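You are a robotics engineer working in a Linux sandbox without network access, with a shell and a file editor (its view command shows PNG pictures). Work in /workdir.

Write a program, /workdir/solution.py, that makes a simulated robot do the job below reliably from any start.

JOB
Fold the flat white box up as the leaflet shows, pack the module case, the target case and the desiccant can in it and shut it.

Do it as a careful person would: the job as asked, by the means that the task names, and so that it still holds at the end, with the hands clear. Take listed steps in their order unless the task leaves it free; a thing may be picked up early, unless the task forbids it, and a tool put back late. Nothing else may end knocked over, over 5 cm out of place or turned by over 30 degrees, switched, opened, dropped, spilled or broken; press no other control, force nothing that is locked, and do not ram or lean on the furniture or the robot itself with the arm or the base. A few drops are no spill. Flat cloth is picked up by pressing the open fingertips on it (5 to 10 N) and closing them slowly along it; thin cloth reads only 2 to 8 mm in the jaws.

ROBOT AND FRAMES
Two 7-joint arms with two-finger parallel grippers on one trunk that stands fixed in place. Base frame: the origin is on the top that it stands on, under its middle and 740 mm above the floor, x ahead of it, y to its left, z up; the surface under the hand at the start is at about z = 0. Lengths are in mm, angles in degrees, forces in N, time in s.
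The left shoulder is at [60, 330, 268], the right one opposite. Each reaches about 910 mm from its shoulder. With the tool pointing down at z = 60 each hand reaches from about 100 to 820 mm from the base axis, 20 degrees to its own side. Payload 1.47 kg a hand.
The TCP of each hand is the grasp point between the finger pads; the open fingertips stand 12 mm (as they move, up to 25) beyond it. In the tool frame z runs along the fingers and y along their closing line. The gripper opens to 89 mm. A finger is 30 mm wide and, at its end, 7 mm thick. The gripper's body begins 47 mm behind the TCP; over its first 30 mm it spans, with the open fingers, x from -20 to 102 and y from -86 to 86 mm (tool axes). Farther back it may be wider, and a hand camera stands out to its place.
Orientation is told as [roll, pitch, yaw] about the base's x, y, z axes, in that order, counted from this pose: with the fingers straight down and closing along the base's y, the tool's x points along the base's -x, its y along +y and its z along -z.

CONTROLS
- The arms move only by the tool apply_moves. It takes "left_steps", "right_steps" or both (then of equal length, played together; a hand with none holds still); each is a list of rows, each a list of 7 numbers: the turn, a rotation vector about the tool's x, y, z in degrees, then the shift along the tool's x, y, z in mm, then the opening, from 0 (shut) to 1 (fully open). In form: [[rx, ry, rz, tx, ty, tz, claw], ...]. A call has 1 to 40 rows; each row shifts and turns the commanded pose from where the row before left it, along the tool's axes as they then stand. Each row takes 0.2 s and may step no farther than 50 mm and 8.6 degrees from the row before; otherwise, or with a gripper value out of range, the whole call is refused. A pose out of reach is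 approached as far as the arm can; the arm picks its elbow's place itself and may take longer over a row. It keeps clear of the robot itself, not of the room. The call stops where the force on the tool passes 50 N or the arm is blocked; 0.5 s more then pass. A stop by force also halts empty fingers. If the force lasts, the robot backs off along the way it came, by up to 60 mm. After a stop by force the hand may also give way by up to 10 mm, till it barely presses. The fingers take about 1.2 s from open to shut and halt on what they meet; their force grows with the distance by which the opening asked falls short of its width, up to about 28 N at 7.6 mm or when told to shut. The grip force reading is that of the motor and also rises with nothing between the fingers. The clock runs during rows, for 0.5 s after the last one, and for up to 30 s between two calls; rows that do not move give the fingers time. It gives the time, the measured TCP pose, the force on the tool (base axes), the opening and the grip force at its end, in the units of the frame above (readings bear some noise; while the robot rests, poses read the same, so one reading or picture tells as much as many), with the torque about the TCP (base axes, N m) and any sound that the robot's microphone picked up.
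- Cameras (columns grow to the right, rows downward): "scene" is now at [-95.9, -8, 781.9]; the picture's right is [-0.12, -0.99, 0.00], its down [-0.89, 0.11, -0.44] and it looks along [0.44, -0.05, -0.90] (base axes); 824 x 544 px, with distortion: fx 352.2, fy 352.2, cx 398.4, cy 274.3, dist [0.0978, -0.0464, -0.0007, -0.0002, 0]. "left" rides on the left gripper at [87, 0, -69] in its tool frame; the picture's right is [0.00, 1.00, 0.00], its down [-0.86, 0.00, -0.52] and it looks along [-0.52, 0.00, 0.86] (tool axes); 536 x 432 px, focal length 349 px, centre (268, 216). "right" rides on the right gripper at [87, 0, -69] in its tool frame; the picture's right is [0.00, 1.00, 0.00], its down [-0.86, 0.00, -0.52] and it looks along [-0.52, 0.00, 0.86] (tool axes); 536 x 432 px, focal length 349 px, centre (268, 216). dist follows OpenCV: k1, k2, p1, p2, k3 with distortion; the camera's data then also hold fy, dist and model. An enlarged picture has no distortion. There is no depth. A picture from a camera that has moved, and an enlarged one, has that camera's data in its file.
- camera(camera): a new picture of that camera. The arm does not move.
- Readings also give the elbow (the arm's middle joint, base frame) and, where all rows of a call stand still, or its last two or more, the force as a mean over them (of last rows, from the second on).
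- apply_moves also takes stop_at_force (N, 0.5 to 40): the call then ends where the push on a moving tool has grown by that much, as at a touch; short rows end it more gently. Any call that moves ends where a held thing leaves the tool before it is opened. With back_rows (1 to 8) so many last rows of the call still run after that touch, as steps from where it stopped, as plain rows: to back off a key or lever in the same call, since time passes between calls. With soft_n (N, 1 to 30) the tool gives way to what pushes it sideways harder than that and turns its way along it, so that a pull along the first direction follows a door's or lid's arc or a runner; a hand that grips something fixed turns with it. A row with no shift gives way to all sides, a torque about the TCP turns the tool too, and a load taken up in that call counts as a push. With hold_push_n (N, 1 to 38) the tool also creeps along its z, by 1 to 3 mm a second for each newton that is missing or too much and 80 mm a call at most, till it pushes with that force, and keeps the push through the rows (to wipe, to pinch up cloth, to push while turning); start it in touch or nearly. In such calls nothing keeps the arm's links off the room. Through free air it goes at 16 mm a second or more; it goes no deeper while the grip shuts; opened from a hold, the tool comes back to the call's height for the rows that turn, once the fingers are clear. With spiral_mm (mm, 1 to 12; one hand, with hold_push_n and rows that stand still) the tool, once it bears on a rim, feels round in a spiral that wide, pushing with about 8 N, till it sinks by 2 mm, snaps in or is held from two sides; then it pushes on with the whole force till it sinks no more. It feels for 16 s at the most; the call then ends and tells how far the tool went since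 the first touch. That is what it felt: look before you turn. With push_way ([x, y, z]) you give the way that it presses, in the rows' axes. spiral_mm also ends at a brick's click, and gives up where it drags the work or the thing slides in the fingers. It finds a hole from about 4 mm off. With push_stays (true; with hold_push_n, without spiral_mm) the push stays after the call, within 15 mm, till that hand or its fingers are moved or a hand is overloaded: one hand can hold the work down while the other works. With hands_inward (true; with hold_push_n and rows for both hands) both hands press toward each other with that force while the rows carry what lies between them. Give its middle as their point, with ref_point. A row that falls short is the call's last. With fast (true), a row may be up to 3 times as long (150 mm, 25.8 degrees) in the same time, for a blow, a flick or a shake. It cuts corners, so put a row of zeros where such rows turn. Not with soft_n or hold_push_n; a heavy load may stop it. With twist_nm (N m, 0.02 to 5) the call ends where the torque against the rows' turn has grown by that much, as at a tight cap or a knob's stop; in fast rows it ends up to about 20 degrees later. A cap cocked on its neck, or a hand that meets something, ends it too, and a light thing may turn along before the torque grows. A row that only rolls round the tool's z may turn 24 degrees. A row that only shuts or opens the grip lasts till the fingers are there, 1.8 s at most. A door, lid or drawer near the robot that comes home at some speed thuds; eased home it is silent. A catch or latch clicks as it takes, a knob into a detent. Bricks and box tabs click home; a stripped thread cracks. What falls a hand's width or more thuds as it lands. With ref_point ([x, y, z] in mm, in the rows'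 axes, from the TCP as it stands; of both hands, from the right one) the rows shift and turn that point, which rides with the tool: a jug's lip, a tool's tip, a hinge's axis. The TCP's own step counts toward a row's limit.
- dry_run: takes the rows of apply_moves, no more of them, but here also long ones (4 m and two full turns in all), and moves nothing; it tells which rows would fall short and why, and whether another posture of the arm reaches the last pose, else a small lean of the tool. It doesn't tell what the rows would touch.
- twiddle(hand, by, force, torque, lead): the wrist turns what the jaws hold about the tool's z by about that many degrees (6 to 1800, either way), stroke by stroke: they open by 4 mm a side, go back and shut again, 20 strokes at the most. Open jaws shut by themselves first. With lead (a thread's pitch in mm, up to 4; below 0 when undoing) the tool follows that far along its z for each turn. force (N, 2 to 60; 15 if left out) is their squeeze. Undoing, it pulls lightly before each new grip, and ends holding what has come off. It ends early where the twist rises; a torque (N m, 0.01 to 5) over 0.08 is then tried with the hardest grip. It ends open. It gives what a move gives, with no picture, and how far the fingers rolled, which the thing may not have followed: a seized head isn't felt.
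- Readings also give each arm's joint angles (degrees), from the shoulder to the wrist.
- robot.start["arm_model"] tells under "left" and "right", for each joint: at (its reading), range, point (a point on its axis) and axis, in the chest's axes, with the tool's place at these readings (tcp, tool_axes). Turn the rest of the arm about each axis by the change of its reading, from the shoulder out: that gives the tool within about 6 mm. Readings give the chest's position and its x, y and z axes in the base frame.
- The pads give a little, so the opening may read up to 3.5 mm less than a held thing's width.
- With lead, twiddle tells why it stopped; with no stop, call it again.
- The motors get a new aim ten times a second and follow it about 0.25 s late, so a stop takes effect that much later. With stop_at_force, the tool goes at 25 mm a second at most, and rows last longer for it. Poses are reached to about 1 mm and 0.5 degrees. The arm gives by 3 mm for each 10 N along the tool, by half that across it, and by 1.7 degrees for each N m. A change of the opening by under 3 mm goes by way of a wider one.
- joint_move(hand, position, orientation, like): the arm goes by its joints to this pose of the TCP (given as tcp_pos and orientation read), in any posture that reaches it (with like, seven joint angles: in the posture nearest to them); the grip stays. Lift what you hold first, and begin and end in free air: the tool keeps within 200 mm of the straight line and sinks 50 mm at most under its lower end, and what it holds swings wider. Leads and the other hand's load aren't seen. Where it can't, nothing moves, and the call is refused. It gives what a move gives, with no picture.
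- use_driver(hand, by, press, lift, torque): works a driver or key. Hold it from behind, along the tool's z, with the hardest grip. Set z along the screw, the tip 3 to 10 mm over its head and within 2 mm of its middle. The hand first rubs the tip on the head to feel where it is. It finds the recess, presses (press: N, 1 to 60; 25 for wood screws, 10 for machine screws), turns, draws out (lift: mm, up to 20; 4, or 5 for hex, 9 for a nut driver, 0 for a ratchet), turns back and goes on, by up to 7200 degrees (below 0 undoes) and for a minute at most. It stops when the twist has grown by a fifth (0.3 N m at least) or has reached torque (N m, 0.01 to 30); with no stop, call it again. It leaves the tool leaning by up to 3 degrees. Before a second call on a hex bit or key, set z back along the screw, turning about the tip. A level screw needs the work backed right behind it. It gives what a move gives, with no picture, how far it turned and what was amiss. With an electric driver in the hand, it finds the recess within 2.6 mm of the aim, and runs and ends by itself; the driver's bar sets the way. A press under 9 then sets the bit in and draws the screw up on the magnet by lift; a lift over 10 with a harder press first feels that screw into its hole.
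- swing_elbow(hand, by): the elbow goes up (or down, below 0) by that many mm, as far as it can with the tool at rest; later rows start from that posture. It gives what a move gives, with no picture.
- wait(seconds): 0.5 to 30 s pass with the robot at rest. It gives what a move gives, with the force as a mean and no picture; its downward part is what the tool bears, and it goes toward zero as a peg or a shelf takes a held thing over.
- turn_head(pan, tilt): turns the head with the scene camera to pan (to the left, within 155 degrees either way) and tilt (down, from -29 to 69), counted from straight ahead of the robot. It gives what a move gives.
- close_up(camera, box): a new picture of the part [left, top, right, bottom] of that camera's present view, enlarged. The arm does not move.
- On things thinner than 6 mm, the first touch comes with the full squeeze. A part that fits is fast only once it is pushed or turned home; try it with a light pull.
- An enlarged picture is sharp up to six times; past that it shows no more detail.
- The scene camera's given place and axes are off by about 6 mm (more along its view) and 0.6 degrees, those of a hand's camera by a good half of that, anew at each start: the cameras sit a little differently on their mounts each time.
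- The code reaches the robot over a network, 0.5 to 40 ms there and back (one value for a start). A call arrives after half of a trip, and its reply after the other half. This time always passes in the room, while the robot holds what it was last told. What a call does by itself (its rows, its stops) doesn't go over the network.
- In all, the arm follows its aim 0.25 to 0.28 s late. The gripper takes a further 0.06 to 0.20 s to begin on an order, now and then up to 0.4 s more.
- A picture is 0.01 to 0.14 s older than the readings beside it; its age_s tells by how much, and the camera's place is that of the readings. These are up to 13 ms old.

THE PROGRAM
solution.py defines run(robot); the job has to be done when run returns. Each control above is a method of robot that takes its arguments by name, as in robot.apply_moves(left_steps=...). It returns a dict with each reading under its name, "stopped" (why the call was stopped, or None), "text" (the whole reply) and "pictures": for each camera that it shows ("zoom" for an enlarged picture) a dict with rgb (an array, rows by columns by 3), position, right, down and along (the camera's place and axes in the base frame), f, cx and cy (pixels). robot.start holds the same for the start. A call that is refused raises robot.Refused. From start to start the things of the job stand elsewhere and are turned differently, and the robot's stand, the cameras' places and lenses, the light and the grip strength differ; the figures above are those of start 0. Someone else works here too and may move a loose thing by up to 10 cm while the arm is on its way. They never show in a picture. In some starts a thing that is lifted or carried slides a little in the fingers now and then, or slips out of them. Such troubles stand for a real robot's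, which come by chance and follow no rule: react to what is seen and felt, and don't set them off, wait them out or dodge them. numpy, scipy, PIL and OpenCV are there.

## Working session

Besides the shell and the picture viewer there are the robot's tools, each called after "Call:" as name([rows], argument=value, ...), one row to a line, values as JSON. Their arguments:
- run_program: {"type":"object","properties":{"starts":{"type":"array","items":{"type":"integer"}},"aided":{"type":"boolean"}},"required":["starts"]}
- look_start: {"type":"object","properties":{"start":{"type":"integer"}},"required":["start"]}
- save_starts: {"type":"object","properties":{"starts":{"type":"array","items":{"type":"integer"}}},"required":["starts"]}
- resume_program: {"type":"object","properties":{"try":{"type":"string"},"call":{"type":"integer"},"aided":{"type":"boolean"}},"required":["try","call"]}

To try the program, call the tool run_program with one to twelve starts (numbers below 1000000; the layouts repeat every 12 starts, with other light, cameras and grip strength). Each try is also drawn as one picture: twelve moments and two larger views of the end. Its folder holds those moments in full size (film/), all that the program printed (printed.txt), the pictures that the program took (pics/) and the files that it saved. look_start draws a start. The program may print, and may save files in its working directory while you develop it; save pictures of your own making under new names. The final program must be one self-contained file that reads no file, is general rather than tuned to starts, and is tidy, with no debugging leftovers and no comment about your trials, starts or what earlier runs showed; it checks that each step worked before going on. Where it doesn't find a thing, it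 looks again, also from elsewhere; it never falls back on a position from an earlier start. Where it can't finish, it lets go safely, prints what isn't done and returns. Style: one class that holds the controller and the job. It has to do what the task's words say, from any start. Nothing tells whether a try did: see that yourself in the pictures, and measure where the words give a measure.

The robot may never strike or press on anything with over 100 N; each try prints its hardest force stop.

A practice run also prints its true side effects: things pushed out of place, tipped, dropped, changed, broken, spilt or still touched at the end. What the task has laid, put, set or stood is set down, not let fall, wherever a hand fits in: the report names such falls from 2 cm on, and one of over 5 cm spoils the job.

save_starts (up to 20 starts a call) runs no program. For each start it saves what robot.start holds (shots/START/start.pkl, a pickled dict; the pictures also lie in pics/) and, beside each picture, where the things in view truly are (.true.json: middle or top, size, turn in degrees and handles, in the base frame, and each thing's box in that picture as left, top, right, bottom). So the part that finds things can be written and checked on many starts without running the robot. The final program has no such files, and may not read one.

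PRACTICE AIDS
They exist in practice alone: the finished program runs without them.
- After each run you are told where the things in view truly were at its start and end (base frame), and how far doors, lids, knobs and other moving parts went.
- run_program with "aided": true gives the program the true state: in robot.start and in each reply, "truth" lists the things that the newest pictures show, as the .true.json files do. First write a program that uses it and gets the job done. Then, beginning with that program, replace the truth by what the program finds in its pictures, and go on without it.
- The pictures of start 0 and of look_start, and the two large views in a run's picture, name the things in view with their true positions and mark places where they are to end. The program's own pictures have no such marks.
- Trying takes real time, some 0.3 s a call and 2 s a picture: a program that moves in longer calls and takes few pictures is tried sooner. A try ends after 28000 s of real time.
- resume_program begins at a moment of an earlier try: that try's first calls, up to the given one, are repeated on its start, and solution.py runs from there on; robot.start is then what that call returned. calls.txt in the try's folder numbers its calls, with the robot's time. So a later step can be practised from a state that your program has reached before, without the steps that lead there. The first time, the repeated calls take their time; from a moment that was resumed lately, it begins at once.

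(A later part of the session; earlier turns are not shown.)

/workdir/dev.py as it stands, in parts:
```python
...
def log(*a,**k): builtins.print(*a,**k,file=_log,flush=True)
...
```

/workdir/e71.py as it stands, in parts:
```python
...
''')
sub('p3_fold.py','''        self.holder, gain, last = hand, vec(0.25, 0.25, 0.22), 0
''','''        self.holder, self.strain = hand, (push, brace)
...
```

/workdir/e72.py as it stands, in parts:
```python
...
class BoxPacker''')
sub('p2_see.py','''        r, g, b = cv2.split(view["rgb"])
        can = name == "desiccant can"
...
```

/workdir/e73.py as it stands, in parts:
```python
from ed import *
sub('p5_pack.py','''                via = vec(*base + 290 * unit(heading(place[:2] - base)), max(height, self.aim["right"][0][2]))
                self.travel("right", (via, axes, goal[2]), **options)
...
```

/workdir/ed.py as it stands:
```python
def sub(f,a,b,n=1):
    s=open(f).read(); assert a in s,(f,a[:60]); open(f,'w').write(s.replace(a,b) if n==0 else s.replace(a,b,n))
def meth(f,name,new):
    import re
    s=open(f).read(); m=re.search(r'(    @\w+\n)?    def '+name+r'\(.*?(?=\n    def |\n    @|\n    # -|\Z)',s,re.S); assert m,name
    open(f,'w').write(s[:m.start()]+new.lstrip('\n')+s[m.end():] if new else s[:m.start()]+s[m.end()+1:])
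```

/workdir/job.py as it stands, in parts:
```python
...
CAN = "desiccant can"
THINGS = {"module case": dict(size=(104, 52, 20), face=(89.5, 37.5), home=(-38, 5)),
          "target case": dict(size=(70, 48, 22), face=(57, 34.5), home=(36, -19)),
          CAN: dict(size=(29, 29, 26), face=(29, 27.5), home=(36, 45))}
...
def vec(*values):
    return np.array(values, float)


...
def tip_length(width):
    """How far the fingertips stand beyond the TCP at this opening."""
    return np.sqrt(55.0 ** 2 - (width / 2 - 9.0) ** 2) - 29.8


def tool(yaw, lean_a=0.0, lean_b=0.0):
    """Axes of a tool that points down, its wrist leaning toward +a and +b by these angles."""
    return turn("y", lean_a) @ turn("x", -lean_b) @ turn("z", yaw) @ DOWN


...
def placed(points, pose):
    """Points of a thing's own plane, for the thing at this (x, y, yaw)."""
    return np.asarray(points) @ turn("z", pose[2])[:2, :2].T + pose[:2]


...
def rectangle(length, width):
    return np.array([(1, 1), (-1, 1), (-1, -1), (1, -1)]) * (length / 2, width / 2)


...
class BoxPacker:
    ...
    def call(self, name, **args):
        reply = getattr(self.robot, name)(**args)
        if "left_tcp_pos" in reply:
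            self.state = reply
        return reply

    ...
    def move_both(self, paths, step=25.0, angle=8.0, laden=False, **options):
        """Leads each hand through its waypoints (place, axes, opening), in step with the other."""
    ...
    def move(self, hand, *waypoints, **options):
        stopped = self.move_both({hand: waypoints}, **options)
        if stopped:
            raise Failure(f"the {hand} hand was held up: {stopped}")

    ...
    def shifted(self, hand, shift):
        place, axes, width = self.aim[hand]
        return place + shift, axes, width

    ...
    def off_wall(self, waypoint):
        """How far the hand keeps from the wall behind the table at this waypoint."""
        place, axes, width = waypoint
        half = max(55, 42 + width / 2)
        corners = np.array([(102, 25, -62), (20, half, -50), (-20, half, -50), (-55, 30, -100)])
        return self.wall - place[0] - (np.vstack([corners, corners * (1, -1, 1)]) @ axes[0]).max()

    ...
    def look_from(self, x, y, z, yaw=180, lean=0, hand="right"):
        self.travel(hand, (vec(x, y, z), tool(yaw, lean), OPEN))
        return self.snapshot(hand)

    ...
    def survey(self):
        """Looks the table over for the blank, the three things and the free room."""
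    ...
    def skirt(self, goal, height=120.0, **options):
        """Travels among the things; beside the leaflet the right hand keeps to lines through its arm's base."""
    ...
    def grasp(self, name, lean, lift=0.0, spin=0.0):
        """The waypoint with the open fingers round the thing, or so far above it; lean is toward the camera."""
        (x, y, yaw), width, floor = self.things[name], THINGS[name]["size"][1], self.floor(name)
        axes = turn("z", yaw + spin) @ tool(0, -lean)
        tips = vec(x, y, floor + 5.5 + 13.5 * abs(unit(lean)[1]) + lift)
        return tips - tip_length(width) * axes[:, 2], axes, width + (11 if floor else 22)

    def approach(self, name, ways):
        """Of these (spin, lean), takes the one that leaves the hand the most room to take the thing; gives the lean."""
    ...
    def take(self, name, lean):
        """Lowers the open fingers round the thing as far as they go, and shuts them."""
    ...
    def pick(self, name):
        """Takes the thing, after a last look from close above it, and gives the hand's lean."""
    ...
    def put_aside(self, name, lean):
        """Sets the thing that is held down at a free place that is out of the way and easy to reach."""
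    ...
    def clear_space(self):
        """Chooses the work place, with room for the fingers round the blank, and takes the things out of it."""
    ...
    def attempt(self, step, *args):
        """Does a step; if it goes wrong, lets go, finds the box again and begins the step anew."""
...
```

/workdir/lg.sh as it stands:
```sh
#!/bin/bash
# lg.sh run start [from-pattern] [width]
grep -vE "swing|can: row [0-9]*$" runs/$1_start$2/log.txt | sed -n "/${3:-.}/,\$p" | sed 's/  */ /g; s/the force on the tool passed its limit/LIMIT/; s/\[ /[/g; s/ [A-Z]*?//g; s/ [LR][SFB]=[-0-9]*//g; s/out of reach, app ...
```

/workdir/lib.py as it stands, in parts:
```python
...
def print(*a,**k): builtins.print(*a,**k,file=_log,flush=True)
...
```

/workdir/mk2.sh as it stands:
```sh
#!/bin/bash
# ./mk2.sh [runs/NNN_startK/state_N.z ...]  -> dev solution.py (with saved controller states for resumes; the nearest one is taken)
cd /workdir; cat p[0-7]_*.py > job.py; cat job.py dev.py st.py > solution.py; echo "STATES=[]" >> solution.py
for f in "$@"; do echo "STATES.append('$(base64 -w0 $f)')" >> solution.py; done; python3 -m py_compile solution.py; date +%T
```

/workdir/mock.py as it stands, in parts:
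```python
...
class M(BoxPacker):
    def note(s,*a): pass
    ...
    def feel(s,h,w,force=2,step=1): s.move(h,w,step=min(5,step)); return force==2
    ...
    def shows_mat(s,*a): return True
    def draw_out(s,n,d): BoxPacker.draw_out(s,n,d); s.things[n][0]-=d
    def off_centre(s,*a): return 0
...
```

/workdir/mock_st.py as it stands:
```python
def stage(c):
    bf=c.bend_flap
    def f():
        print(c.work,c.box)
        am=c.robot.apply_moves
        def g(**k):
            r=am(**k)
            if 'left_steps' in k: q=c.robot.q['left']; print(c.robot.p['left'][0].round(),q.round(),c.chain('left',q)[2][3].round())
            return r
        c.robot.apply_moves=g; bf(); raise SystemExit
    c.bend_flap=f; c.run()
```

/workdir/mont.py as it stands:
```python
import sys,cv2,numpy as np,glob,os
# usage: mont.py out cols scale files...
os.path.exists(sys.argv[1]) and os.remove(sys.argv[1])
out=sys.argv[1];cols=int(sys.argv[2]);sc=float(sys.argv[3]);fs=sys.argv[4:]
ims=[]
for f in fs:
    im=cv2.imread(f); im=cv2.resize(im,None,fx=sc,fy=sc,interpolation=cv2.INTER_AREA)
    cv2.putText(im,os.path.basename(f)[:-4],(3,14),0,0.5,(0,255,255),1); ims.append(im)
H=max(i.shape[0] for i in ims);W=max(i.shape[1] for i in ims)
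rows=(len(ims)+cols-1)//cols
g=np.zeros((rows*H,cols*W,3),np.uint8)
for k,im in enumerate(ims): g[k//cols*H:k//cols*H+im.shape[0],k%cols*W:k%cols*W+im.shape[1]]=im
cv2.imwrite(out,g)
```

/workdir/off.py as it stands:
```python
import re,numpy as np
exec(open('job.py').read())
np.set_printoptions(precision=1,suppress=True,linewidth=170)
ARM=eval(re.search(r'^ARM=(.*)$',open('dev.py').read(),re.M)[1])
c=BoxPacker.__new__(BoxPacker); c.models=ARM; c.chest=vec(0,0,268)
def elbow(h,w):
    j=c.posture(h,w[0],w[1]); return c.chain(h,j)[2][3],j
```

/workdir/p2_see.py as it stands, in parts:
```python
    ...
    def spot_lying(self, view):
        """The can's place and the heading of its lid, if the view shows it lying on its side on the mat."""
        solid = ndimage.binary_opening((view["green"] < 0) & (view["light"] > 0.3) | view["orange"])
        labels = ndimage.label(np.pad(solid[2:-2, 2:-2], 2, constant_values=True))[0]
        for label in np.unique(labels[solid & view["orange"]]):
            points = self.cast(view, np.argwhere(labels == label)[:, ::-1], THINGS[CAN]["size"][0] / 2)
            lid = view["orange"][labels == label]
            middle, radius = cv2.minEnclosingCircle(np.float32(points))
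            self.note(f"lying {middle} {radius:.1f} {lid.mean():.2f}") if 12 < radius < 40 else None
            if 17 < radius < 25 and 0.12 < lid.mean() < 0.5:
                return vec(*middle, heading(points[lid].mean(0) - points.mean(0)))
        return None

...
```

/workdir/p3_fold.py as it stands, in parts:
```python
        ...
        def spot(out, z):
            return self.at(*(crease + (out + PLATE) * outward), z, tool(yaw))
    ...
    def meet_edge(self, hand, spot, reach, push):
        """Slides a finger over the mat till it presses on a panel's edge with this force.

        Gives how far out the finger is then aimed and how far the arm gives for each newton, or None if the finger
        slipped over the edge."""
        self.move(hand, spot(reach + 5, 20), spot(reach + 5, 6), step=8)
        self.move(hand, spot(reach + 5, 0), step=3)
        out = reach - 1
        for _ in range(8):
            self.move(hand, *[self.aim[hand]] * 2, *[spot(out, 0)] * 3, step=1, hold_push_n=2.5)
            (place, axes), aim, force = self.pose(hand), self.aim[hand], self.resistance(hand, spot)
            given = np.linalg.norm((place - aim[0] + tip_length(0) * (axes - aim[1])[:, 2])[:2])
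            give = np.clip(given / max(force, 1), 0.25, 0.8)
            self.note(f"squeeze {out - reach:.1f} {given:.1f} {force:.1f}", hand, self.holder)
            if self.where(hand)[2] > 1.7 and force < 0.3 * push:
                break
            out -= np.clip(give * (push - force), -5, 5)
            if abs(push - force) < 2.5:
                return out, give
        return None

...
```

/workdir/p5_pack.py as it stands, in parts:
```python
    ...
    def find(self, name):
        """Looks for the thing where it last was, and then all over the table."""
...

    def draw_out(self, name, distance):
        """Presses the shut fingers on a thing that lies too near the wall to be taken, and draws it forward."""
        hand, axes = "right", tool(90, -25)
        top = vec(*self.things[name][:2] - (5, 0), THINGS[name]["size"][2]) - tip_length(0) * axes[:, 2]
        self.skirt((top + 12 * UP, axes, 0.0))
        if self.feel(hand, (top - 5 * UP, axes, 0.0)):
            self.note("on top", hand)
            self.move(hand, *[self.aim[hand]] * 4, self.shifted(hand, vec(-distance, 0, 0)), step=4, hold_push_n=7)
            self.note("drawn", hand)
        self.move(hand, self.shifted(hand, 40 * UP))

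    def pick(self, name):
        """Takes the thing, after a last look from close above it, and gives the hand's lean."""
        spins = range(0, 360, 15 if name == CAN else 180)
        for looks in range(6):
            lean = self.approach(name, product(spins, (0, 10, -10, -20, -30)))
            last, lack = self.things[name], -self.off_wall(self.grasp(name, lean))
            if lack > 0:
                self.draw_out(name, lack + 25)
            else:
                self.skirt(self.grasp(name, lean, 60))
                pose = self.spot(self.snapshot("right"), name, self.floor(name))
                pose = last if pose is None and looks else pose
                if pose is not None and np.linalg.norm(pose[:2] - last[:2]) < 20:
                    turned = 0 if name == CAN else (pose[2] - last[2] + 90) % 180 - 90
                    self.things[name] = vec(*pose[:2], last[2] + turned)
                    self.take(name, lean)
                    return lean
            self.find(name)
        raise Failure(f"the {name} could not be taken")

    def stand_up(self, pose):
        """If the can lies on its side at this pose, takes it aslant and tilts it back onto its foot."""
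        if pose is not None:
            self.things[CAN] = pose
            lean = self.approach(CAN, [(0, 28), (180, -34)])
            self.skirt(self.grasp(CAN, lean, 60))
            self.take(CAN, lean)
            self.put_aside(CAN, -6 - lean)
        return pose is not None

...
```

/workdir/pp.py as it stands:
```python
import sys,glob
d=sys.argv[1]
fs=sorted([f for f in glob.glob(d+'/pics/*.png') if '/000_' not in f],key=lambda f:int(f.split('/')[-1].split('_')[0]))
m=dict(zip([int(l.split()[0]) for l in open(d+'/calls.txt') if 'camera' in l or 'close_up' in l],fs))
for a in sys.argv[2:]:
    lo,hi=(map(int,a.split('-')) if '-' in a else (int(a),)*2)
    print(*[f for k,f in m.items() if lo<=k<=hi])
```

```bash
cd /workdir && sed -n '69,78p' runs/065_start59/calls.txt | tr '\n' ';'; python3 - <<'E'
from ed import *
sub('p3_fold.py','self.move(hand, spot(reach + 5, 0), step=3)','self.move(hand, spot(reach + 5, 0), step=1.5)')
E
cat > st.py <<'E'
def items(c):
    c.call('camera',camera='scene')
    log('   ',[(t['name'][:6],t['centre'],t['yaw'],t['tilt']) for t in c.truth if t['name'][:4] in('modu','targ','desi','leaf','hex ')])
def stage(c):
    c.show=[]
    c.survey(); c.clear_space(); items(c)
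    def job(n):
        c.look_from(310,0,300)
        c.put_aside(n,c.pick(n)); items(c)
    def tip():
        l=c.approach(CAN,[(s,25) for s in range(0,360,15)]); c.skirt(c.grasp(CAN,l,60)); c.take(CAN,l); c.put_aside(CAN,-40); items(c)
    far=max(THINGS,key=lambda n:c.things[n][0])
    c.attempt(job,far)
    if far!=CAN: c.attempt(job,CAN)
    c.attempt(tip)
    c.attempt(c.find,CAN); items(c)
    c.attempt(job,CAN)
E
echo "def stage(c): c.run()" > mock_st.py; ./mk2.sh
```

```text
69 79.5 s camera;70 81.0 s apply_moves;71 82.7 s apply_moves;72 84.6 s apply_moves;73 85.4 s swing_elbow;74 86.5 s apply_moves;75 87.7 s apply_moves;76 88.8 s apply_moves;77 90.1 s apply_moves;78 91.4 s apply_moves;00:53:10
```

Call:
run_program(starts=[52,49,4], aided=true)

```text
start 52: the program ran to its end; ended at 380 s after 292 calls; force stops 0; side effects: none; picture: runs/066_start52/film.png
truly, at the start (base frame, mm): flat white box middle [159.0, 160.0, 2.0], turned 18.0 degrees; module case middle [597.0, -381.0, 10.0], turned 93.0 degrees; flat white box inside top [159.0, 162.0, 3.0], turned 18.0 degrees; target case middle [460.0, -285.0, 13.0], turned -125.0 degrees; desiccant can middle [459.0, -373.0, 14.0], turned 17.0 degrees; leaflet middle [514.0, 74.0, 133.0], turned -95.0 degrees; flat white box right front ear middle [291.0, 95.0, 2.0], turned to 0.0 degrees (shut 90.0, open 0.0); flat white box right side middle [261.0, 192.0, 2.0], turned to 0.0 degrees (shut 90.0, open 0.0); hex key middle [259.0, -312.0, 2.0], turned -104.0 degrees; hex key middle [478.0, -217.0, 1.0], turned -100.0 degrees; flat white box inner wall middle [204.0, 20.0, 2.0], turned to 0.0 degrees (shut 90.0, open 0.0); flat white box wall top middle [197.0, 42.0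, 2.0], turned to 0.0 degrees (shut 90.0, open 0.0); flat white box front wall middle [190.0, 64.0, 2.0], turned to -0.0 degrees (shut 90.0, open 0.0); flat white box right back ear middle [230.0, 288.0, 2.0], turned to 0.0 degrees (shut 90.0, open 0.0); flat white box back wall middle [129.0, 257.0, 2.0], turned to -0.0 degrees (shut 90.0, open 0.0); flat white box left front ear middle [89.0, 30.0, 2.0], turned to 0.0 degrees (shut 90.0, open 0.0)
truly, at the end (base frame, mm): flat white box middle [159.0, 160.0, 2.0], turned 18.0 degrees; module case middle [499.0, -384.0, 10.0], turned 90.0 degrees; flat white box inside top [159.0, 162.0, 3.0], turned 18.0 degrees; target case middle [460.0, -285.0, 13.0], turned -125.0 degrees; desiccant can middle [459.0, -373.0, 14.0], turned 17.0 degrees; flat white box right back ear middle [230.0, 288.0, 2.0], turned to 0.0 degrees (shut 90.0, open 0.0); hex key middle [259.0, -312.0, 2.0], turned -104.0 degrees; flat white box right lid wing middle [191.0, 380.0, 2.0], turned to 0.0 degrees (shut 90.0, open 0.0); hex key middle [478.0, -217.0, 1.0], turned -100.0 degrees; flat white box right side middle [261.0, 192.0, 2.0], turned to 0.0 degrees (shut 90.0, open 0.0); flat white box back wall middle [129.0, 257.0, 2.0], turned to -0.0 degrees (shut 90.0, open 0.0); flat white box lid middle [100.0, 348.0, 2.0], turned to 0.0 degrees (shut 90.0, open 0.0); flat white box right front ear middle [291.0, 95.0, 2.0], turned to 0.0 degrees (shut 90.0, open 0.0); flat white box inner wall middle [204.0, 20.0, 2.0], turned to 0.0 degrees (shut 90.0, open 0.0); flat white box lid flap middle [72.0, 435.0, 2.0], turned to 0.0 degrees (shut 90.0, open 0.0); leaflet middle [514.0, 74.0, 133.0], turned -95.0 degrees
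truly, parts that move: flat white box right front ear turns from 90 (shut) to 0 (open) degrees: 0 at the start, 0 to 0 on the way, 0 at the end; flat white box right side turns from 90 (shut) to 0 (open) degrees: 0 at the start, 0 to 0 on the way, 0 at the end; flat white box inner wall turns from 90 (shut) to 0 (open) degrees: 0 at the start, 0 to 0 on the way, 0 at the end; flat white box wall top turns from 90 (shut) to 0 (open) degrees: 0 at the start, 0 to 0 on the way, 0 at the end; flat white box front wall turns from 90 (shut) to 0 (open) degrees: -0 at the start, -0 to -0 on the way, -0 at the end; flat white box right back ear turns from 90 (shut) to 0 (open) degrees: 0 at the start, 0 to 0 on the way, 0 at the end; flat white box back wall turns from 90 (shut) to 0 (open) degrees: -0 at the start, -0 to -0 on the way, -0 at the end; flat white box left front ear turns from 90 (shut) to 0 (open) degrees: 0 at the start, 0 to 0 on the way, 0 at the end

start 49: the program ran to its end; ended at 438 s after 360 calls; force stops 0; side effects: none; picture: runs/066_start49/film.png
truly, at the start (base frame, mm): flat white box middle [175.0, -138.0, 2.0], turned 37.0 degrees; module case middle [255.0, -563.0, 10.0], turned 169.0 degrees; flat white box inside top [174.0, -137.0, 3.0], turned 37.0 degrees; target case middle [280.0, -410.0, 11.0], turned -169.0 degrees; desiccant can middle [579.0, -316.0, 14.0], turned 58.0 degrees; leaflet middle [503.0, -39.0, 133.0], turned -87.0 degrees; flat white box right front ear middle [321.0, -156.0, 2.0], turned to 0.0 degrees (shut 90.0, open 0.0); flat white box right side middle [260.0, -74.0, 2.0], turned to 0.0 degrees (shut 90.0, open 0.0); flat white box right back ear middle [199.0, 6.0, 2.0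], turned to 0.0 degrees (shut 90.0, open 0.0); flat white box front wall middle [236.0, -219.0, 2.0], turned to -0.0 degrees (shut 90.0, open 0.0); flat white box wall top middle [250.0, -237.0, 2.0], turned to 0.0 degrees (shut 90.0, open 0.0); flat white box inner wall middle [263.0, -255.0, 2.0], turned to 0.0 degrees (shut 90.0, open 0.0); test socket middle [100.0, -979.0, 6.0], turned -95.0 degrees; flat white box back wall middle [114.0, -57.0, 2.0], turned to -0.0 degrees (shut 90.0, open 0.0); test socket middle [182.0, -979.0, 6.0], turned -84.0 degrees; flat white box right lid wing middle [132.0, 80.0, 2.0], turned to 0.0 degrees (shut 90.0, open 0.0)
truly, at the end (base frame, mm): flat white box middle [175.0, -138.0, 2.0], turned 37.0 degrees; flat white box inside top [174.0, -137.0, 3.0], turned 37.0 degrees; target case middle [280.0, -410.0, 11.0], turned -169.0 degrees; desiccant can middle [395.0, -333.0, 14.0], turned 30.0 degrees; flat white box right front ear middle [321.0, -156.0, 2.0], turned to 0.0 degrees (shut 90.0, open 0.0); flat white box inner wall middle [263.0, -255.0, 2.0], turned to 0.0 degrees (shut 90.0, open 0.0); flat white box wall top middle [250.0, -237.0, 2.0], turned to 0.0 degrees (shut 90.0, open 0.0); flat white box front wall middle [236.0, -219.0, 2.0], turned to -0.0 degrees (shut 90.0, open 0.0); flat white box right side middle [260.0, -74.0, 2.0], turned to 0.0 degrees (shut 90.0, open 0.0); hex key middle [352.0, -381.0, 2.0], turned -115.0 degrees; flat white box left front ear middle [152.0, -284.0, 2.0], turned to 0.0 degrees (shut 90.0, open 0.0); leaflet middle [503.0, -39.0, 133.0], turned -87.0 degrees; hex key middle [499.0, -352.0, 1.0], turned -78.0 degrees; flat white box left side middle [90.0, -202.0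, 2.0], turned to 0.0 degrees (shut 90.0, open 0.0); flat white box right back ear middle [199.0, 6.0, 2.0], turned to 0.0 degrees (shut 90.0, open 0.0); flat white box back wall middle [114.0, -57.0, 2.0], turned to -0.0 degrees (shut 90.0, open 0.0)
truly, parts that move: flat white box right front ear turns from 90 (shut) to 0 (open) degrees: 0 at the start, 0 to 0 on the way, 0 at the end; flat white box right side turns from 90 (shut) to 0 (open) degrees: 0 at the start, 0 to 0 on the way, 0 at the end; flat white box right back ear turns from 90 (shut) to 0 (open) degrees: 0 at the start, 0 to 0 on the way, 0 at the end; flat white box front wall turns from 90 (shut) to 0 (open) degrees: -0 at the start, -0 to -0 on the way, -0 at the end; flat white box wall top turns from 90 (shut) to 0 (open) degrees: 0 at the start, 0 to 0 on the way, 0 at the end; flat white box inner wall turns from 90 (shut) to 0 (open) degrees: 0 at the start, 0 to 0 on the way, 0 at the end; flat white box back wall turns from 90 (shut) to 0 (open) degrees: -0 at the start, -0 to -0 on the way, -0 at the end; flat white box right lid wing turns from 90 (shut) to 0 (open) degrees: 0 at the start, 0 to 0 on the way, 0 at the end

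start 4: the program ran to its end; ended at 431 s after 331 calls; force stops 0; side effects: none; picture: runs/066_start4/film.png
truly, at the start (base frame, mm): flat white box middle [159.0, 160.0, 2.0], turned 18.0 degrees; module case middle [597.0, -381.0, 10.0], turned 93.0 degrees; flat white box inside top [159.0, 162.0, 3.0], turned 18.0 degrees; target case middle [460.0, -285.0, 13.0], turned -125.0 degrees; desiccant can middle [459.0, -373.0, 14.0], turned 17.0 degrees; leaflet middle [514.0, 74.0, 133.0], turned -95.0 degrees; hex key middle [478.0, -217.0, 1.0], turned -100.0 degrees; hex key middle [259.0, -312.0, 2.0], turned -104.0 degrees; flat white box right front ear middle [291.0, 95.0, 2.0], turned to 0.0 degrees (shut 90.0, open 0.0); flat white box right side middle [261.0, 192.0, 2.0], turned to 0.0 degrees (shut 90.0, open 0.0); flat white box inner wall middle [204.0, 20.0, 2.0], turned to 0.0 degrees (shut 90.0, open 0.0); flat white box wall top middle [197.0, 42.0, 2.0], turned to 0.0 degrees (shut 90.0, open 0.0); flat white box front wall middle [190.0, 64.0, 2.0], turned to -0.0 degrees (shut 90.0, open 0.0); flat white box right back ear middle [230.0, 288.0, 2.0], turned to 0.0 degrees (shut 90.0, open 0.0); flat white box left front ear middle [89.0, 30.0, 2.0], turned to 0.0 degrees (shut 90.0, open 0.0)
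truly, at the end (base frame, mm): flat white box middle [159.0, 160.0, 2.0], turned 18.0 degrees; module case middle [496.0, -386.0, 10.0], turned 93.0 degrees; target case middle [460.0, -285.0, 13.0], turned -125.0 degrees; desiccant can middle [456.0, -373.0, 14.0], turned 15.0 degrees; hex key middle [259.0, -312.0, 2.0], turned -104.0 degrees; hex key middle [478.0, -217.0, 1.0], turned -100.0 degrees; flat white box right side middle [261.0, 192.0, 2.0], turned to 0.0 degrees (shut 90.0, open 0.0); flat white box lid middle [100.0, 348.0, 2.0], turned to 0.0 degrees (shut 90.0, open 0.0); flat white box right front ear middle [291.0, 95.0, 2.0], turned to 0.0 degrees (shut 90.0, open 0.0); flat white box inner wall middle [204.0, 20.0, 2.0], turned to 0.0 degrees (shut 90.0, open 0.0); flat white box lid flap middle [72.0, 435.0, 2.0], turned to 0.0 degrees (shut 90.0, open 0.0); leaflet middle [514.0, 74.0, 133.0], turned -95.0 degrees; flat white box wall top middle [197.0, 42.0, 2.0], turned to 0.0 degrees (shut 90.0, open 0.0); flat white box front wall middle [190.0, 64.0, 2.0], turned to -0.0 degrees (shut 90.0, open 0.0); flat white box left back ear middle [28.0, 224.0, 2.0], turned to 0.0 degrees (shut 90.0, open 0.0); flat white box left lid wing middle [7.0, 321.0, 2.0], turned to 0.0 degrees (shut 90.0, open 0.0)
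truly, parts that move: flat white box right front ear turns from 90 (shut) to 0 (open) degrees: 0 at the start, 0 to 0 on the way, 0 at the end; flat white box right side turns from 90 (shut) to 0 (open) degrees: 0 at the start, 0 to 0 on the way, 0 at the end; flat white box inner wall turns from 90 (shut) to 0 (open) degrees: 0 at the start, 0 to 0 on the way, 0 at the end; flat white box wall top turns from 90 (shut) to 0 (open) degrees: 0 at the start, 0 to 0 on the way, 0 at the end; flat white box front wall turns from 90 (shut) to 0 (open) degrees: -0 at the start, -0 to -0 on the way, -0 at the end; flat white box right back ear turns from 90 (shut) to 0 (open) degrees: 0 at the start, 0 to 0 on the way, 0 at the end; flat white box left front ear turns from 90 (shut) to 0 (open) degrees: 0 at the start, 0 to 0 on the way, 0 at the end; flat white box right lid wing turns from 90 (shut) to 0 (open) degrees: 0 at the start, 0 to 0 on the way, 0 at the end
```

```bash
cd /workdir; for s in 52 49; do echo == $s; ./lg.sh 066 $s "STEP job" 260 | sed "s/| \[.*//; s/l at[^r]*r at/r at/; s/('hex[^)]*)//g; s/('leaf[^)]*)//g; s/\.0//g" | grep -v located | cut -c1-190 | head -48; done
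```

```text
== 52
[54 64s] STEP job ('module case',) 
[59 71s] approach module case [596.7 -381.8 93.2] [-61.2 0. 0. ] 
[67 86s] on top r at[250.3 -648.6 21.6] F[0. 0.7 0.6] w0 
[68 90s] drawn r at[202.3 -634. 9.7] F[0.5 0.2 0.9] w0 
[117 147s] TROUBLE the module case was not found r at[200.5 -72.9 327.4] F[0.2 0.7 0.7] w88.7 
[139 179s] approach module case [596.7 -381.8 93.2] [-61.2 0. 0. ] 
[149 196s] on top r at[248.6 -648.9 23.5] F[-0.1 -0.7 1. ] w0.1 
[150 200s] drawn r at[204.3 -634.5 7.6] F[2.2 0.1 3.4] w0.1 
[201 256s] TROUBLE the module case was not found r at[200. -74.5 328.2] F[-0.2 -0.4 -0.4] w88.6 
[222 286s] approach module case [596.7 -381.8 93.2] [-61.2 0. 0. ] 
[282 363s] TROUBLE the module case was not found r at[198.7 -73.9 327. ] F[0.2 -0.9 0.5] w88.4 
FAIL the module case was not found
END 292
== 49
[53 58s] STEP job ('desiccant can',) 
[57 64s] approach desiccant can [578.5 -318.4 90.1] [24.2 315. 10. ] 
[68 83s] pinched the desiccant can r at[209.8 -385.6 7.8] F[0.1 -0.1 -0.9] w27.8 
[68 83s] aside [400. -348.] 
[77 97s] set r at[54.5 -302.7 7.9] F[-0.4 0.6 0.9] w27.8 
 [('module', [255, -563, 10], 169, 0), ('target', [280, -410, 11], -169, 0), ('desicc', [406, -345, 14], 53, 0), , , ('leafle', [503, -39, 133], 
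[80 99s] STEP tip () 
[80 99s] approach desiccant can [400. -348. 400.8] [22.7 90. 25. ] 
[95 118s] pinched the desiccant can r at[54.3 -300.6 13. ] F[1.4 -0.6 1.4] w28.1 
[95 118s] aside [420. -348.] 
[107 135s] set r at[70.9 -312.7 15.7] F[0.5 0.9 0.6] w28.1 
 [('module', [255, -563, 10], 169, 0), ('target', [280, -410, 11], -169, 0), ('desicc', [416, -343, 14], 42, 89), , ]
[110 137s] STEP find ('desiccant can',) 
[115 142s] lying (415.74212646484375, -344.4820556640625) 20.5 0.10 
[119 146s] lying (417.99285888671875, -345775146484375) 22.7 0.27 
[119 146s] approach desiccant can [418. -345.1 128.3] [22.4 0. 28. ] 
[129 162s] pinched the desiccant can r at[71.3 -311. 12. ] F[-1.1 0.4 -0.9] w28.1 
[129 162s] aside [404. -344.] 
[141 178s] set r at[60.8 -298.6 21. ] F[0.1 0.1 0.9] w28.1 
 [('module', [255, -563, 10], 169, 0), ('target', [280, -410, 11], -169, 0), ('desicc', [395, -333, 14], 30, 180), , , ('leafle', [503, -39, 133]
[144 180s] STEP job ('desiccant can',) 
[148 185s] approach desiccant can [404. -344. 128.4] [25.3 315. 0. ] 
[202 245s] TROUBLE the desiccant can was not found r at[331.1 112.4 327.6] F[0.1 0. -0.3] w88.8 
[218 267s] approach desiccant can [404. -344. 443.4] [25.3 0. 0. ] 
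[276 334s] TROUBLE the desiccant can was not found r at[331.2 114.7 328.3] F[-0.6 0.1 -0.4] w89 
[292 357s] approach desiccant can [404. -344. 443.4] [25.3 0. 0. ] 
[350 423s] TROUBLE the desiccant can was not found r at[331.3 113.3 328.1] F[1. -1.1 0.9] w89.1 
FAIL the desiccant can was not found
END 360
```

```bash
cd /workdir && grep -A4 "^\[59" runs/066_start52/log.txt | cut -c1-250; ./lg.sh 066 4 "STEP job" 120 | head -12; python3 mont.py m.png 3 0.7 $(python3 pp.py runs/066_start52 69-100)
```

```text
[59 71s] approach module case [ 596.7 -381.8   93.2] [-61.2   0.    0. ] |  [159, 160, 2] 18.0 0
[67 86s] on top r at[ 250.3 -648.6   21.6] F[0.  0.7 0.6] w0.0 |  [159, 160, 2] 18.0 0
[68 90s] drawn r at[ 202.3 -634.     9.7] F[0.5 0.2 0.9] w0.0 |  [159, 160, 2] 18.0 0
  <71> swing right 9 [ 523.1 -381.2  132.1] [-40.0, -2.6, 33.8, 144.2, 17.9, 18.9, 47.9] by 20 from J3 33.8 0.9s [0.  0.1 0.1]
  <71> right hand out of reach, approached as far as the arm can: row 1
[54 60s] STEP job ('module case',) | [159, 160, 2] 18.0 0
[59 68s] approach module case [596.9 -381.5 93.2] [-61.4 0. 0. ] | [159, 160, 2] 18.0 0
[69 86s] on top r at[247. -645.9 21.9] F[-0.2 -0.5 0.2] w0.2 | [159, 160, 2] 18.0 0
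[70 90s] drawn r at[200.8 -630.8 7.7] F[-0.4 -0.3 0.8] w0.2 | [159, 160, 2] 18.0 0
[79 99s] approach module case [596.9 -381.5 93.2] [-61.6 0. 0. ] | [159, 160, 2] 18.0 0
[89 116s] on top r at[248.2 -645.8 21.8] F[-0.7 0.8 0.6] w0.0 | [159, 160, 2] 18.0 0
[90 120s] drawn r at[201.2 -630.2 9. ] F[-0.4 -0.4 -0.1] w0.0 | [159, 160, 2] 18.0 0
[99 130s] approach module case [597.3 -381.7 93.2] [-62.3 0. 0. ] | [159, 160, 2] 18.0 0
[109 148s] on top r at[250.1 -647.3 21.8] F[0.3 0.1 -0.4] w0.1 | [159, 160, 2] 18.0 0
[110 152s] drawn r at[202.2 -631.4 9.4] F[-0. 0.3 0.5] w0.1 | [159, 160, 2] 18.0 0
[159 208s] TROUBLE the module case was not found l at[245.2 142.9 315.8] F[0.2 -0.1 -0.8] w0.0 r at[199.3 -73.5 328.3] F
[176 232s] located [159.4 160.1 17.6] 0.87 | [159, 160, 2] 18.0 0
```

View /workdir/m.png

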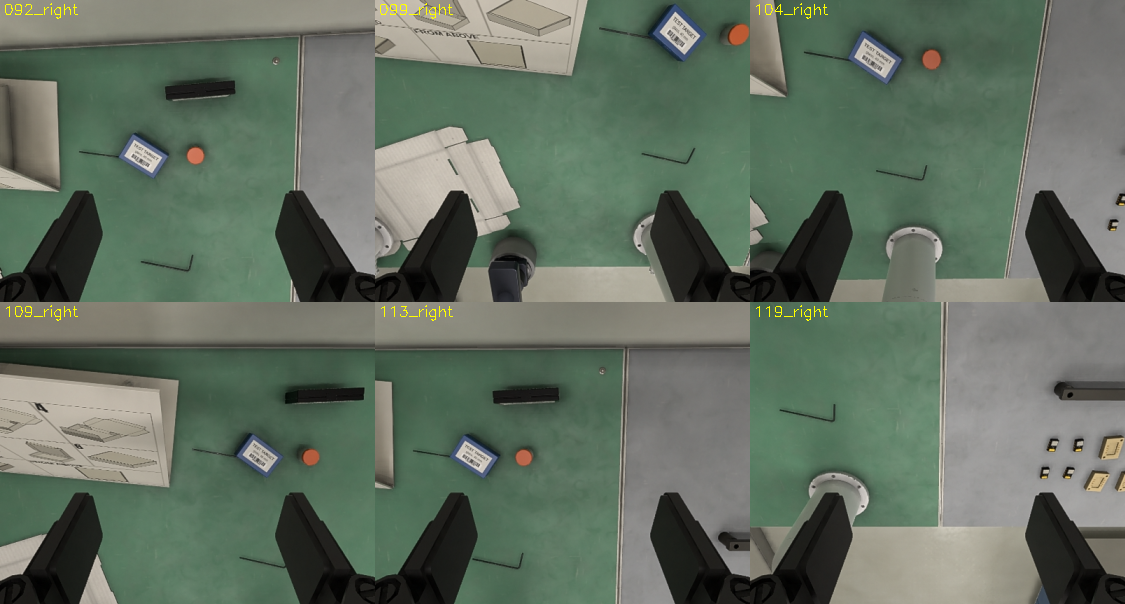

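```bash
cd /workdir
python3 - <<'E'
from ed import *
meth('p5_pack.py','draw_out','''    def nudge_out(self, name):
        """Pushes a thing that lies too near the wall to be taken away from it, aslant, by its farthest corner."""
        hand, pose = "right", self.things[name]
        x, y = max(map(tuple, placed(rectangle(*THINGS[name]["size"][:2]), pose)))
        side = np.sign(y - pose[1])
        axes = tool(-37 * side, -25)
        corner = vec(min(x - 2, self.wall - 15), y + 8 * side, 12) - tip_length(0) * axes[:, 2]
        self.skirt((corner + (0, 20 * side, 25), axes, 0.0))
        path = [(corner + (-out, along * side, 0), axes, 0.0) for out, along in ((0, 20), (0, 0), (60, -60))]
        self.move_both({hand: path}, 5, stop_at_force=6)
        self.note("nudged", hand)
        self.move(hand, self.shifted(hand, vec(0, 5 * side, 40)))
''')
sub('p5_pack.py','''            last, lack = self.things[name], -self.off_wall(self.grasp(name, lean))
            if lack > 0:
                self.draw_out(name, lack + 25)
''','''            last = self.things[name]
            if self.off_wall(self.grasp(name, lean)) < 0:
                self.nudge_out(name)
''')
sub('p5_pack.py','[(0, 28), (180, -34)]','[(180, 28), (0, -34)]')
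sub('p5_pack.py','for looks in range(6)','for looks in range(8)')
sub('p2_see.py','0.12 < lid.mean()','0.04 < lid.mean()')
sub('mock.py','def draw_out(s,n,d): BoxPacker.draw_out(s,n,d); s.things[n][0]-=d','def nudge_out(s,n): BoxPacker.nudge_out(s,n); s.things[n][0]-=40')
sub('st.py','''    c.attempt(job,far)
''','''    if far!=CAN and c.things[far][0]>590 and int(c.robot.start['pictures']['scene']['rgb'].sum())%2:
        A=tool(30,-25); y=c.things[far][1]; P=lambda x,z:(vec(x,y,z)-tip_length(0)*A[:,2],A,0.)
        c.skirt(P(545,12)); c.feel('right',P(608,12),4,4); c.move('right',P(570,50)); c.find(far); items(c)
    c.attempt(job,far)
''')
sub('st.py','''    if far!=CAN: c.attempt(job,CAN)
''','''    if far!=CAN and c.robot.start['pictures']['left']['rgb'].sum()%2: return
''')
E
./mk2.sh; python3 - <<'E'
import cv2,glob
for f in glob.glob('/workdir/shots/[4]/pics/000_scene.png')+glob.glob('/workdir/shots/16/pics/000_scene.png')+glob.glob('/workdir/runs/06[26]_start[45][02]/pics/000_scene.png'): print(f,cv2.imread(f).sum()%2,cv2.imread(f.replace('scene','left')).sum()%2)
E
```

```text
01:05:03
/workdir/shots/4/pics/000_scene.png 0 1
/workdir/shots/16/pics/000_scene.png 1 1
/workdir/runs/066_start52/pics/000_scene.png 0 0
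/workdir/runs/062_start40/pics/000_scene.png 0 1
/workdir/runs/062_start42/pics/000_scene.png 0 1
```

Call:
run_program(starts=[52,16], aided=true)

```text
start 52: the program ran to its end; ended at 274 s after 202 calls; force stops 0; side effects: none; picture: runs/067_start52/film.png
truly, at the start (base frame, mm): flat white box middle [159.0, 160.0, 2.0], turned 18.0 degrees; module case middle [597.0, -381.0, 10.0], turned 93.0 degrees; flat white box inside top [159.0, 162.0, 3.0], turned 18.0 degrees; target case middle [460.0, -285.0, 13.0], turned -125.0 degrees; desiccant can middle [459.0, -373.0, 14.0], turned 17.0 degrees; leaflet middle [514.0, 74.0, 133.0], turned -95.0 degrees; flat white box right front ear middle [291.0, 95.0, 2.0], turned to 0.0 degrees (shut 90.0, open 0.0); flat white box right side middle [261.0, 192.0, 2.0], turned to 0.0 degrees (shut 90.0, open 0.0); hex key middle [259.0, -312.0, 2.0], turned -104.0 degrees; hex key middle [478.0, -217.0, 1.0], turned -100.0 degrees; flat white box inner wall middle [204.0, 20.0, 2.0], turned to 0.0 degrees (shut 90.0, open 0.0); flat white box wall top middle [197.0, 42.0, 2.0], turned to 0.0 degrees (shut 90.0, open 0.0); flat white box front wall middle [190.0, 64.0, 2.0], turned to -0.0 degrees (shut 90.0, open 0.0); flat white box right back ear middle [230.0, 288.0, 2.0], turned to 0.0 degrees (shut 90.0, open 0.0); flat white box back wall middle [129.0, 257.0, 2.0], turned to -0.0 degrees (shut 90.0, open 0.0); flat white box left front ear middle [89.0, 30.0, 2.0], turned to 0.0 degrees (shut 90.0, open 0.0)
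truly, at the end (base frame, mm): flat white box middle [159.0, 160.0, 2.0], turned 18.0 degrees; module case middle [358.0, -359.0, 10.0], turned 86.0 degrees; flat white box inside top [159.0, 162.0, 3.0], turned 18.0 degrees; target case middle [460.0, -285.0, 13.0], turned -125.0 degrees; desiccant can middle [428.0, -360.0, 14.0], turned 12.0 degrees; hex key middle [478.0, -217.0, 1.0], turned -100.0 degrees; hex key middle [259.0, -312.0, 2.0], turned -104.0 degrees; flat white box right back ear middle [230.0, 288.0, 2.0], turned to 0.0 degrees (shut 90.0, open 0.0); flat white box right lid wing middle [191.0, 380.0, 2.0], turned to 0.0 degrees (shut 90.0, open 0.0); flat white box right side middle [261.0, 192.0, 2.0], turned to 0.0 degrees (shut 90.0, open 0.0); flat white box back wall middle [129.0, 257.0, 2.0], turned to -0.0 degrees (shut 90.0, open 0.0); flat white box lid middle [100.0, 348.0, 2.0], turned to 0.0 degrees (shut 90.0, open 0.0); leaflet middle [514.0, 74.0, 133.0], turned -95.0 degrees; flat white box right front ear middle [291.0, 95.0, 2.0], turned to 0.0 degrees (shut 90.0, open 0.0); flat white box lid flap middle [72.0, 435.0, 2.0], turned to 0.0 degrees (shut 90.0, open 0.0); flat white box inner wall middle [204.0, 20.0, 2.0], turned to 0.0 degrees (shut 90.0, open 0.0)
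truly, parts that move: flat white box right front ear turns from 90 (shut) to 0 (open) degrees: 0 at the start, 0 to 0 on the way, 0 at the end; flat white box right side turns from 90 (shut) to 0 (open) degrees: 0 at the start, 0 to 0 on the way, 0 at the end; flat white box inner wall turns from 90 (shut) to 0 (open) degrees: 0 at the start, 0 to 0 on the way, 0 at the end; flat white box wall top turns from 90 (shut) to 0 (open) degrees: 0 at the start, 0 to 0 on the way, 0 at the end; flat white box front wall turns from 90 (shut) to 0 (open) degrees: -0 at the start, -0 to -0 on the way, -0 at the end; flat white box right back ear turns from 90 (shut) to 0 (open) degrees: 0 at the start, 0 to 0 on the way, 0 at the end; flat white box back wall turns from 90 (shut) to 0 (open) degrees: -0 at the start, -0 to -0 on the way, -0 at the end; flat white box left front ear turns from 90 (shut) to 0 (open) degrees: 0 at the start, 0 to 0 on the way, 0 at the end

start 16: the program ran to its end; ended at 194 s after 144 calls; force stops 0; side effects: none; picture: runs/067_start16/film.png
truly, at the start (base frame, mm): flat white box middle [159.0, 160.0, 2.0], turned 18.0 degrees; module case middle [597.0, -381.0, 10.0], turned 93.0 degrees; flat white box inside top [159.0, 162.0, 3.0], turned 18.0 degrees; target case middle [460.0, -285.0, 13.0], turned -125.0 degrees; desiccant can middle [459.0, -373.0, 14.0], turned 17.0 degrees; leaflet middle [514.0, 74.0, 133.0], turned -95.0 degrees; flat white box right front ear middle [291.0, 95.0, 2.0], turned to 0.0 degrees (shut 90.0, open 0.0); hex key middle [478.0, -217.0, 1.0], turned -100.0 degrees; hex key middle [259.0, -312.0, 2.0], turned -104.0 degrees; flat white box inner wall middle [204.0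, 20.0, 2.0], turned to 0.0 degrees (shut 90.0, open 0.0); flat white box wall top middle [197.0, 42.0, 2.0], turned to 0.0 degrees (shut 90.0, open 0.0); flat white box right side middle [261.0, 192.0, 2.0], turned to 0.0 degrees (shut 90.0, open 0.0); flat white box front wall middle [190.0, 64.0, 2.0], turned to -0.0 degrees (shut 90.0, open 0.0); flat white box right back ear middle [230.0, 288.0, 2.0], turned to 0.0 degrees (shut 90.0, open 0.0); flat white box left front ear middle [89.0, 30.0, 2.0], turned to 0.0 degrees (shut 90.0, open 0.0)
truly, at the end (base frame, mm): flat white box middle [159.0, 160.0, 2.0], turned 18.0 degrees; module case middle [359.0, -351.0, 10.0], turned 96.0 degrees; flat white box inside top [159.0, 162.0, 3.0], turned 18.0 degrees; target case middle [460.0, -285.0, 13.0], turned -125.0 degrees; desiccant can middle [459.0, -373.0, 14.0], turned 17.0 degrees; hex key middle [259.0, -312.0, 2.0], turned -104.0 degrees; hex key middle [478.0, -217.0, 1.0], turned -100.0 degrees; flat white box right back ear middle [230.0, 288.0, 2.0], turned to 0.0 degrees (shut 90.0, open 0.0); flat white box right lid wing middle [191.0, 380.0, 2.0], turned to 0.0 degrees (shut 90.0, open 0.0); flat white box right side middle [261.0, 192.0, 2.0], turned to 0.0 degrees (shut 90.0, open 0.0); flat white box inner wall middle [204.0, 20.0, 2.0], turned to 0.0 degrees (shut 90.0, open 0.0); flat white box back wall middle [129.0, 257.0, 2.0], turned to -0.0 degrees (shut 90.0, open 0.0); flat white box lid middle [100.0, 348.0, 2.0], turned to 0.0 degrees (shut 90.0, open 0.0); leaflet middle [514.0, 74.0, 133.0], turned -95.0 degrees; flat white box wall top middle [197.0, 42.0, 2.0], turned to 0.0 degrees (shut 90.0, open 0.0); flat white box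 right front ear middle [291.0, 95.0, 2.0], turned to 0.0 degrees (shut 90.0, open 0.0)
truly, parts that move: flat white box right front ear turns from 90 (shut) to 0 (open) degrees: 0 at the start, 0 to 0 on the way, 0 at the end; flat white box inner wall turns from 90 (shut) to 0 (open) degrees: 0 at the start, 0 to 0 on the way, 0 at the end; flat white box wall top turns from 90 (shut) to 0 (open) degrees: 0 at the start, 0 to 0 on the way, 0 at the end; flat white box right side turns from 90 (shut) to 0 (open) degrees: 0 at the start, 0 to 0 on the way, 0 at the end; flat white box front wall turns from 90 (shut) to 0 (open) degrees: -0 at the start, -0 to -0 on the way, -0 at the end; flat white box right back ear turns from 90 (shut) to 0 (open) degrees: 0 at the start, 0 to 0 on the way, 0 at the end; flat white box left front ear turns from 90 (shut) to 0 (open) degrees: 0 at the start, 0 to 0 on the way, 0 at the end; flat white box right lid wing turns from 90 (shut) to 0 (open) degrees: 0 at the start, 0 to 0 on the way, 0 at the end
```

```bash
cd /workdir; for s in 52 16; do echo == $s; ./lg.sh 067 $s "work" 260 | sed "s/| \[.*//; s/l at[^r]*r at/r at/; s/('hex[^)]*)//g; s/('leaf[^)]*)//g; s/\.0//g" | grep -v located | cut -c1-150 | head -40; done
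```

```text
== 52
[53 61s] work [244. 16. 0.] 
 [('module', [597, -381, 10], 93, 0), ('target', [460, -285, 13], -125, 2), ('desicc', [459, -373, 14], 17, 0), ]
[54 61s] STEP job ('module case',) 
[59 68s] approach module case [596.7 -381.8 93.2] [-61.2 0. 0. ] 
[68 87s] nudged r at[223.5 -634.9 10.1] F[-0.6 0.9 -0.4] w0.1 
[75 95s] approach module case [572.7 -311.5 85.5] [-12.7 0. 10. ] 
[88 118s] nudged r at[217.9 -565.4 16.3] F[0.3 1.3 1.6] w0.2 
[97 128s] approach module case [529.7 -377.4 85. ] [22.3 0. 0. ] 
[108 146s] pinched the module case r at[191.6 -624.4 7. ] F[0.8 0.4 -0.4] w52.1 
[108 146s] aside [360. -360.] 
[117 160s] set r at[33.6 -555.8 7.1] F[0.3 -0.1 -0.5] w52.1 
 [('module', [360, -359, 10], 85, 0), ('target', [460, -285, 13], -125, 2), ('desicc', [459, -373, 14], 17, 0), , , ('leafle', [514, 74, 133], -
[120 162s] STEP tip () 
[120 162s] approach desiccant can [459.6 -373.2 133. ] [22.8 315. 25. ] 
[129 175s] pinched the desiccant can r at[123.5 -600.9 11. ] F[-0. 0.2 0.9] w28.3 
[129 175s] aside [424. -364.] 
[141 192s] set r at[93.7 -579.4 19.7] F[0.3 0.5 0.5] w28.3 
 [('module', [360, -359, 10], 85, 0), ('target', [460, -285, 13], -125, 2), ('desicc', [421, -354, 14], -1, 89), , , ('leafle', [514, 74, 133], 
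[144 194s] STEP find ('desiccant can',) 
[150 201s] lying (420.14666748046875, -354.12493896484375) 20.3 0.13 
[150 201s] approach desiccant can [420.1 -354.1 89.8] [8.9 180. 28. ] 
[159 216s] pinched the desiccant can r at[92.6 -568.1 14.4] F[-1.5 -0.1 4.9] w28.2 
[159 216s] aside [424. -356.] 
[171 233s] set r at[95.1 -570.8 18.2] F[0.3 -0.5 -0.3] w28.2 
 [('module', [358, -359, 10], 86, 0), ('target', [460, -285, 13], -125, 2), ('desicc', [424, -363, 14], 12, 0), , , ('leafle', [514, 74, 133], -
[174 235s] STEP job ('desiccant can',) 
[182 244s] approach desiccant can [424. -356. 269.6] [24.9 285. 0. ] 
[191 258s] pinched the desiccant can r at[94.3 -578. 4.5] F[-0.3 -0.3 0.8] w28.2 
[191 258s] aside [428. -360.] 
[199 272s] set r at[99.4 -576.9 4.5] F[1. -0.4 0. ] w28.2 
 [('module', [358, -359, 10], 86, 0), ('target', [460, -285, 13], -125, 2), ('desicc', [428, -360, 14], 12, 0), , , ('leafle', [514, 74, 133], -
END 202
== 16
[53 60s] work [244. 16. 0.] 
 [('module', [597, -381, 10], 93, 0), ('target', [460, -285, 13], -125, 2), ('desicc', [459, -373, 14], 17, 0), ]
 [('module', [624, -382, 10], 90, 0), ('target', [460, -285, 13], -125, 2), ('desicc', [459, -373, 14], 17, 0), , , ('leafle', [514, 74, 133], -
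[77 91s] STEP job ('module case',) 
[81 96s] approach module case [622.3 -382.2 89.9] [-114.5 0. 0. ] 
[93 118s] nudged r at[228.2 -640.4 12.7] F[-0.5 0.5 -0.6] w0.2 
[100 127s] approach module case [610.5 -441.5 104.1] [-87.8 0. -30. ] 
[111 148s] nudged r at[213.7 -690.2 14. ] F[-0.1 -2.5 2.8] w0 
[121 159s] approach module case [559.8 -368.4 96. ] [8.4 180. 10. ] 
[132 178s] pinched the module case r at[222.9 -624.6 8. ] F[-0.7 0.2 1.2] w52.4 
[132 178s] aside [360. -352.] 
[141 192s] set r at[36.5 -547.4 7.9] F[-0.3 -1. 0.1] w52.4 
 [('module', [359, -351, 10], 96, 0), ('target', [460, -285, 13], -125, 2), ('desicc', [459, -373, 14], 17, 0), , , ('leafle', [514, 74, 133], -
END 144
```

```bash
cd /workdir && cp st.py st_things.txt && echo "def stage(c): c.run()" > st.py && ./mk2.sh && (timeout 300 python3 mock.py 4 > m1.txt 2>&1 &  timeout 300 python3 mock.py 10 > m2.txt 2>&1; wait); cat m1.txt m2.txt | grep -v leaf
```

```text
01:14:33
The box is folded, packed and shut.
4 calls 531 t 970 swings 20 [('left', -17, 79), ('right', -47, 30)]
    lift_panel/meet_edge l mast -2 [107. -42.  24.]
    raise_side/push_over l mast -3 [106. -42.  26.]
    hold_blank/pin r speed -5 [255. -17.  38.]
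    fold_ears/fold_ear l J3 -9 [125. 110.  76.]
    hold_blank/park r speed -12 [255. -17.  59.]
    hold_blank/pin l speed -4 [255.  49.  38.]
    roll_in/hold_sides l speed -17 [255.  49.  67.]
    lock_front/pin l speed -3 [255.  49.  38.]
    lock_front/park l speed -16 [255.  49.  69.]
    bend_wing/fetch_lid l J3 -4 [301.   4. 229.]
    bend_wing/fetch_lid l arms -3 [301. -33. 228.]
    fold_wing/bend_wing l J3 -10 [173.  -5. 184.]
    fold_wing/bend_wing l arms -24 [335.  -5. 184.]
    fold_wing/fetch_lid l J3 -6 [301.   4. 229.]
    stage/fold_wing l J3 -24 [357.  17. 183.]
    fold_wing/park l J3 -3 [327.  28. 257.]
    locate/look_from r speed -5 [256. -86.  67.]
    stage/fold_wing l arms -7 [198.   7. 229.]
    nudge_out/skirt r J4 -8 [ 342. -396.  120.]
    nudge_out/nudge_out r speed -2 [ 554. -382.   54.]
    stage/shut r speed -7 [ 270. -123.   55.]
The box is folded, packed and shut.
10 calls 570 t 1040 swings 23 [('left', -19, 77), ('right', -49, 26)]
    lift_panel/meet_edge l speed -3 [351. 189.  24.]
    bring_in/carry r stop -2 [131.  66.  44.]
    hold_blank/pin r speed -3 [255.  -9.  38.]
    fold_ears/fold_ear l J3 -8 [125. 118.  76.]
    fold_ears/fold_ear l J4 -2 [155. 135.  37.]
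    hold_blank/park r speed -10 [255.  -9.  59.]
    hold_blank/pin l speed -5 [255.  57.  38.]
    roll_in/hold_sides l speed -19 [255.  57.  67.]
    lock_front/pin l speed -3 [255.  57.  38.]
    lock_front/park l speed -17 [255.  57.  69.]
    bend_wing/fetch_lid l J3 -2 [301.  12. 229.]
    bend_wing/fetch_lid l arms -3 [301. -25. 228.]
    fold_wing/bend_wing l J3 -9 [173.   3. 184.]
    fold_wing/bend_wing l arms -24 [335.   3. 184.]
    fold_wing/fetch_lid l J3 -4 [301.  12. 229.]
    stage/fold_wing l J3 -22 [357.  25. 183.]
    locate/look_from r speed -3 [256. -78.  67.]
    stage/fold_wing l arms -7 [198.  15. 229.]
    slide_tray/hold_front r speed -2 [256. -78.  60.]
    stage/shut r speed -7 [ 270. -123.   55.]
```

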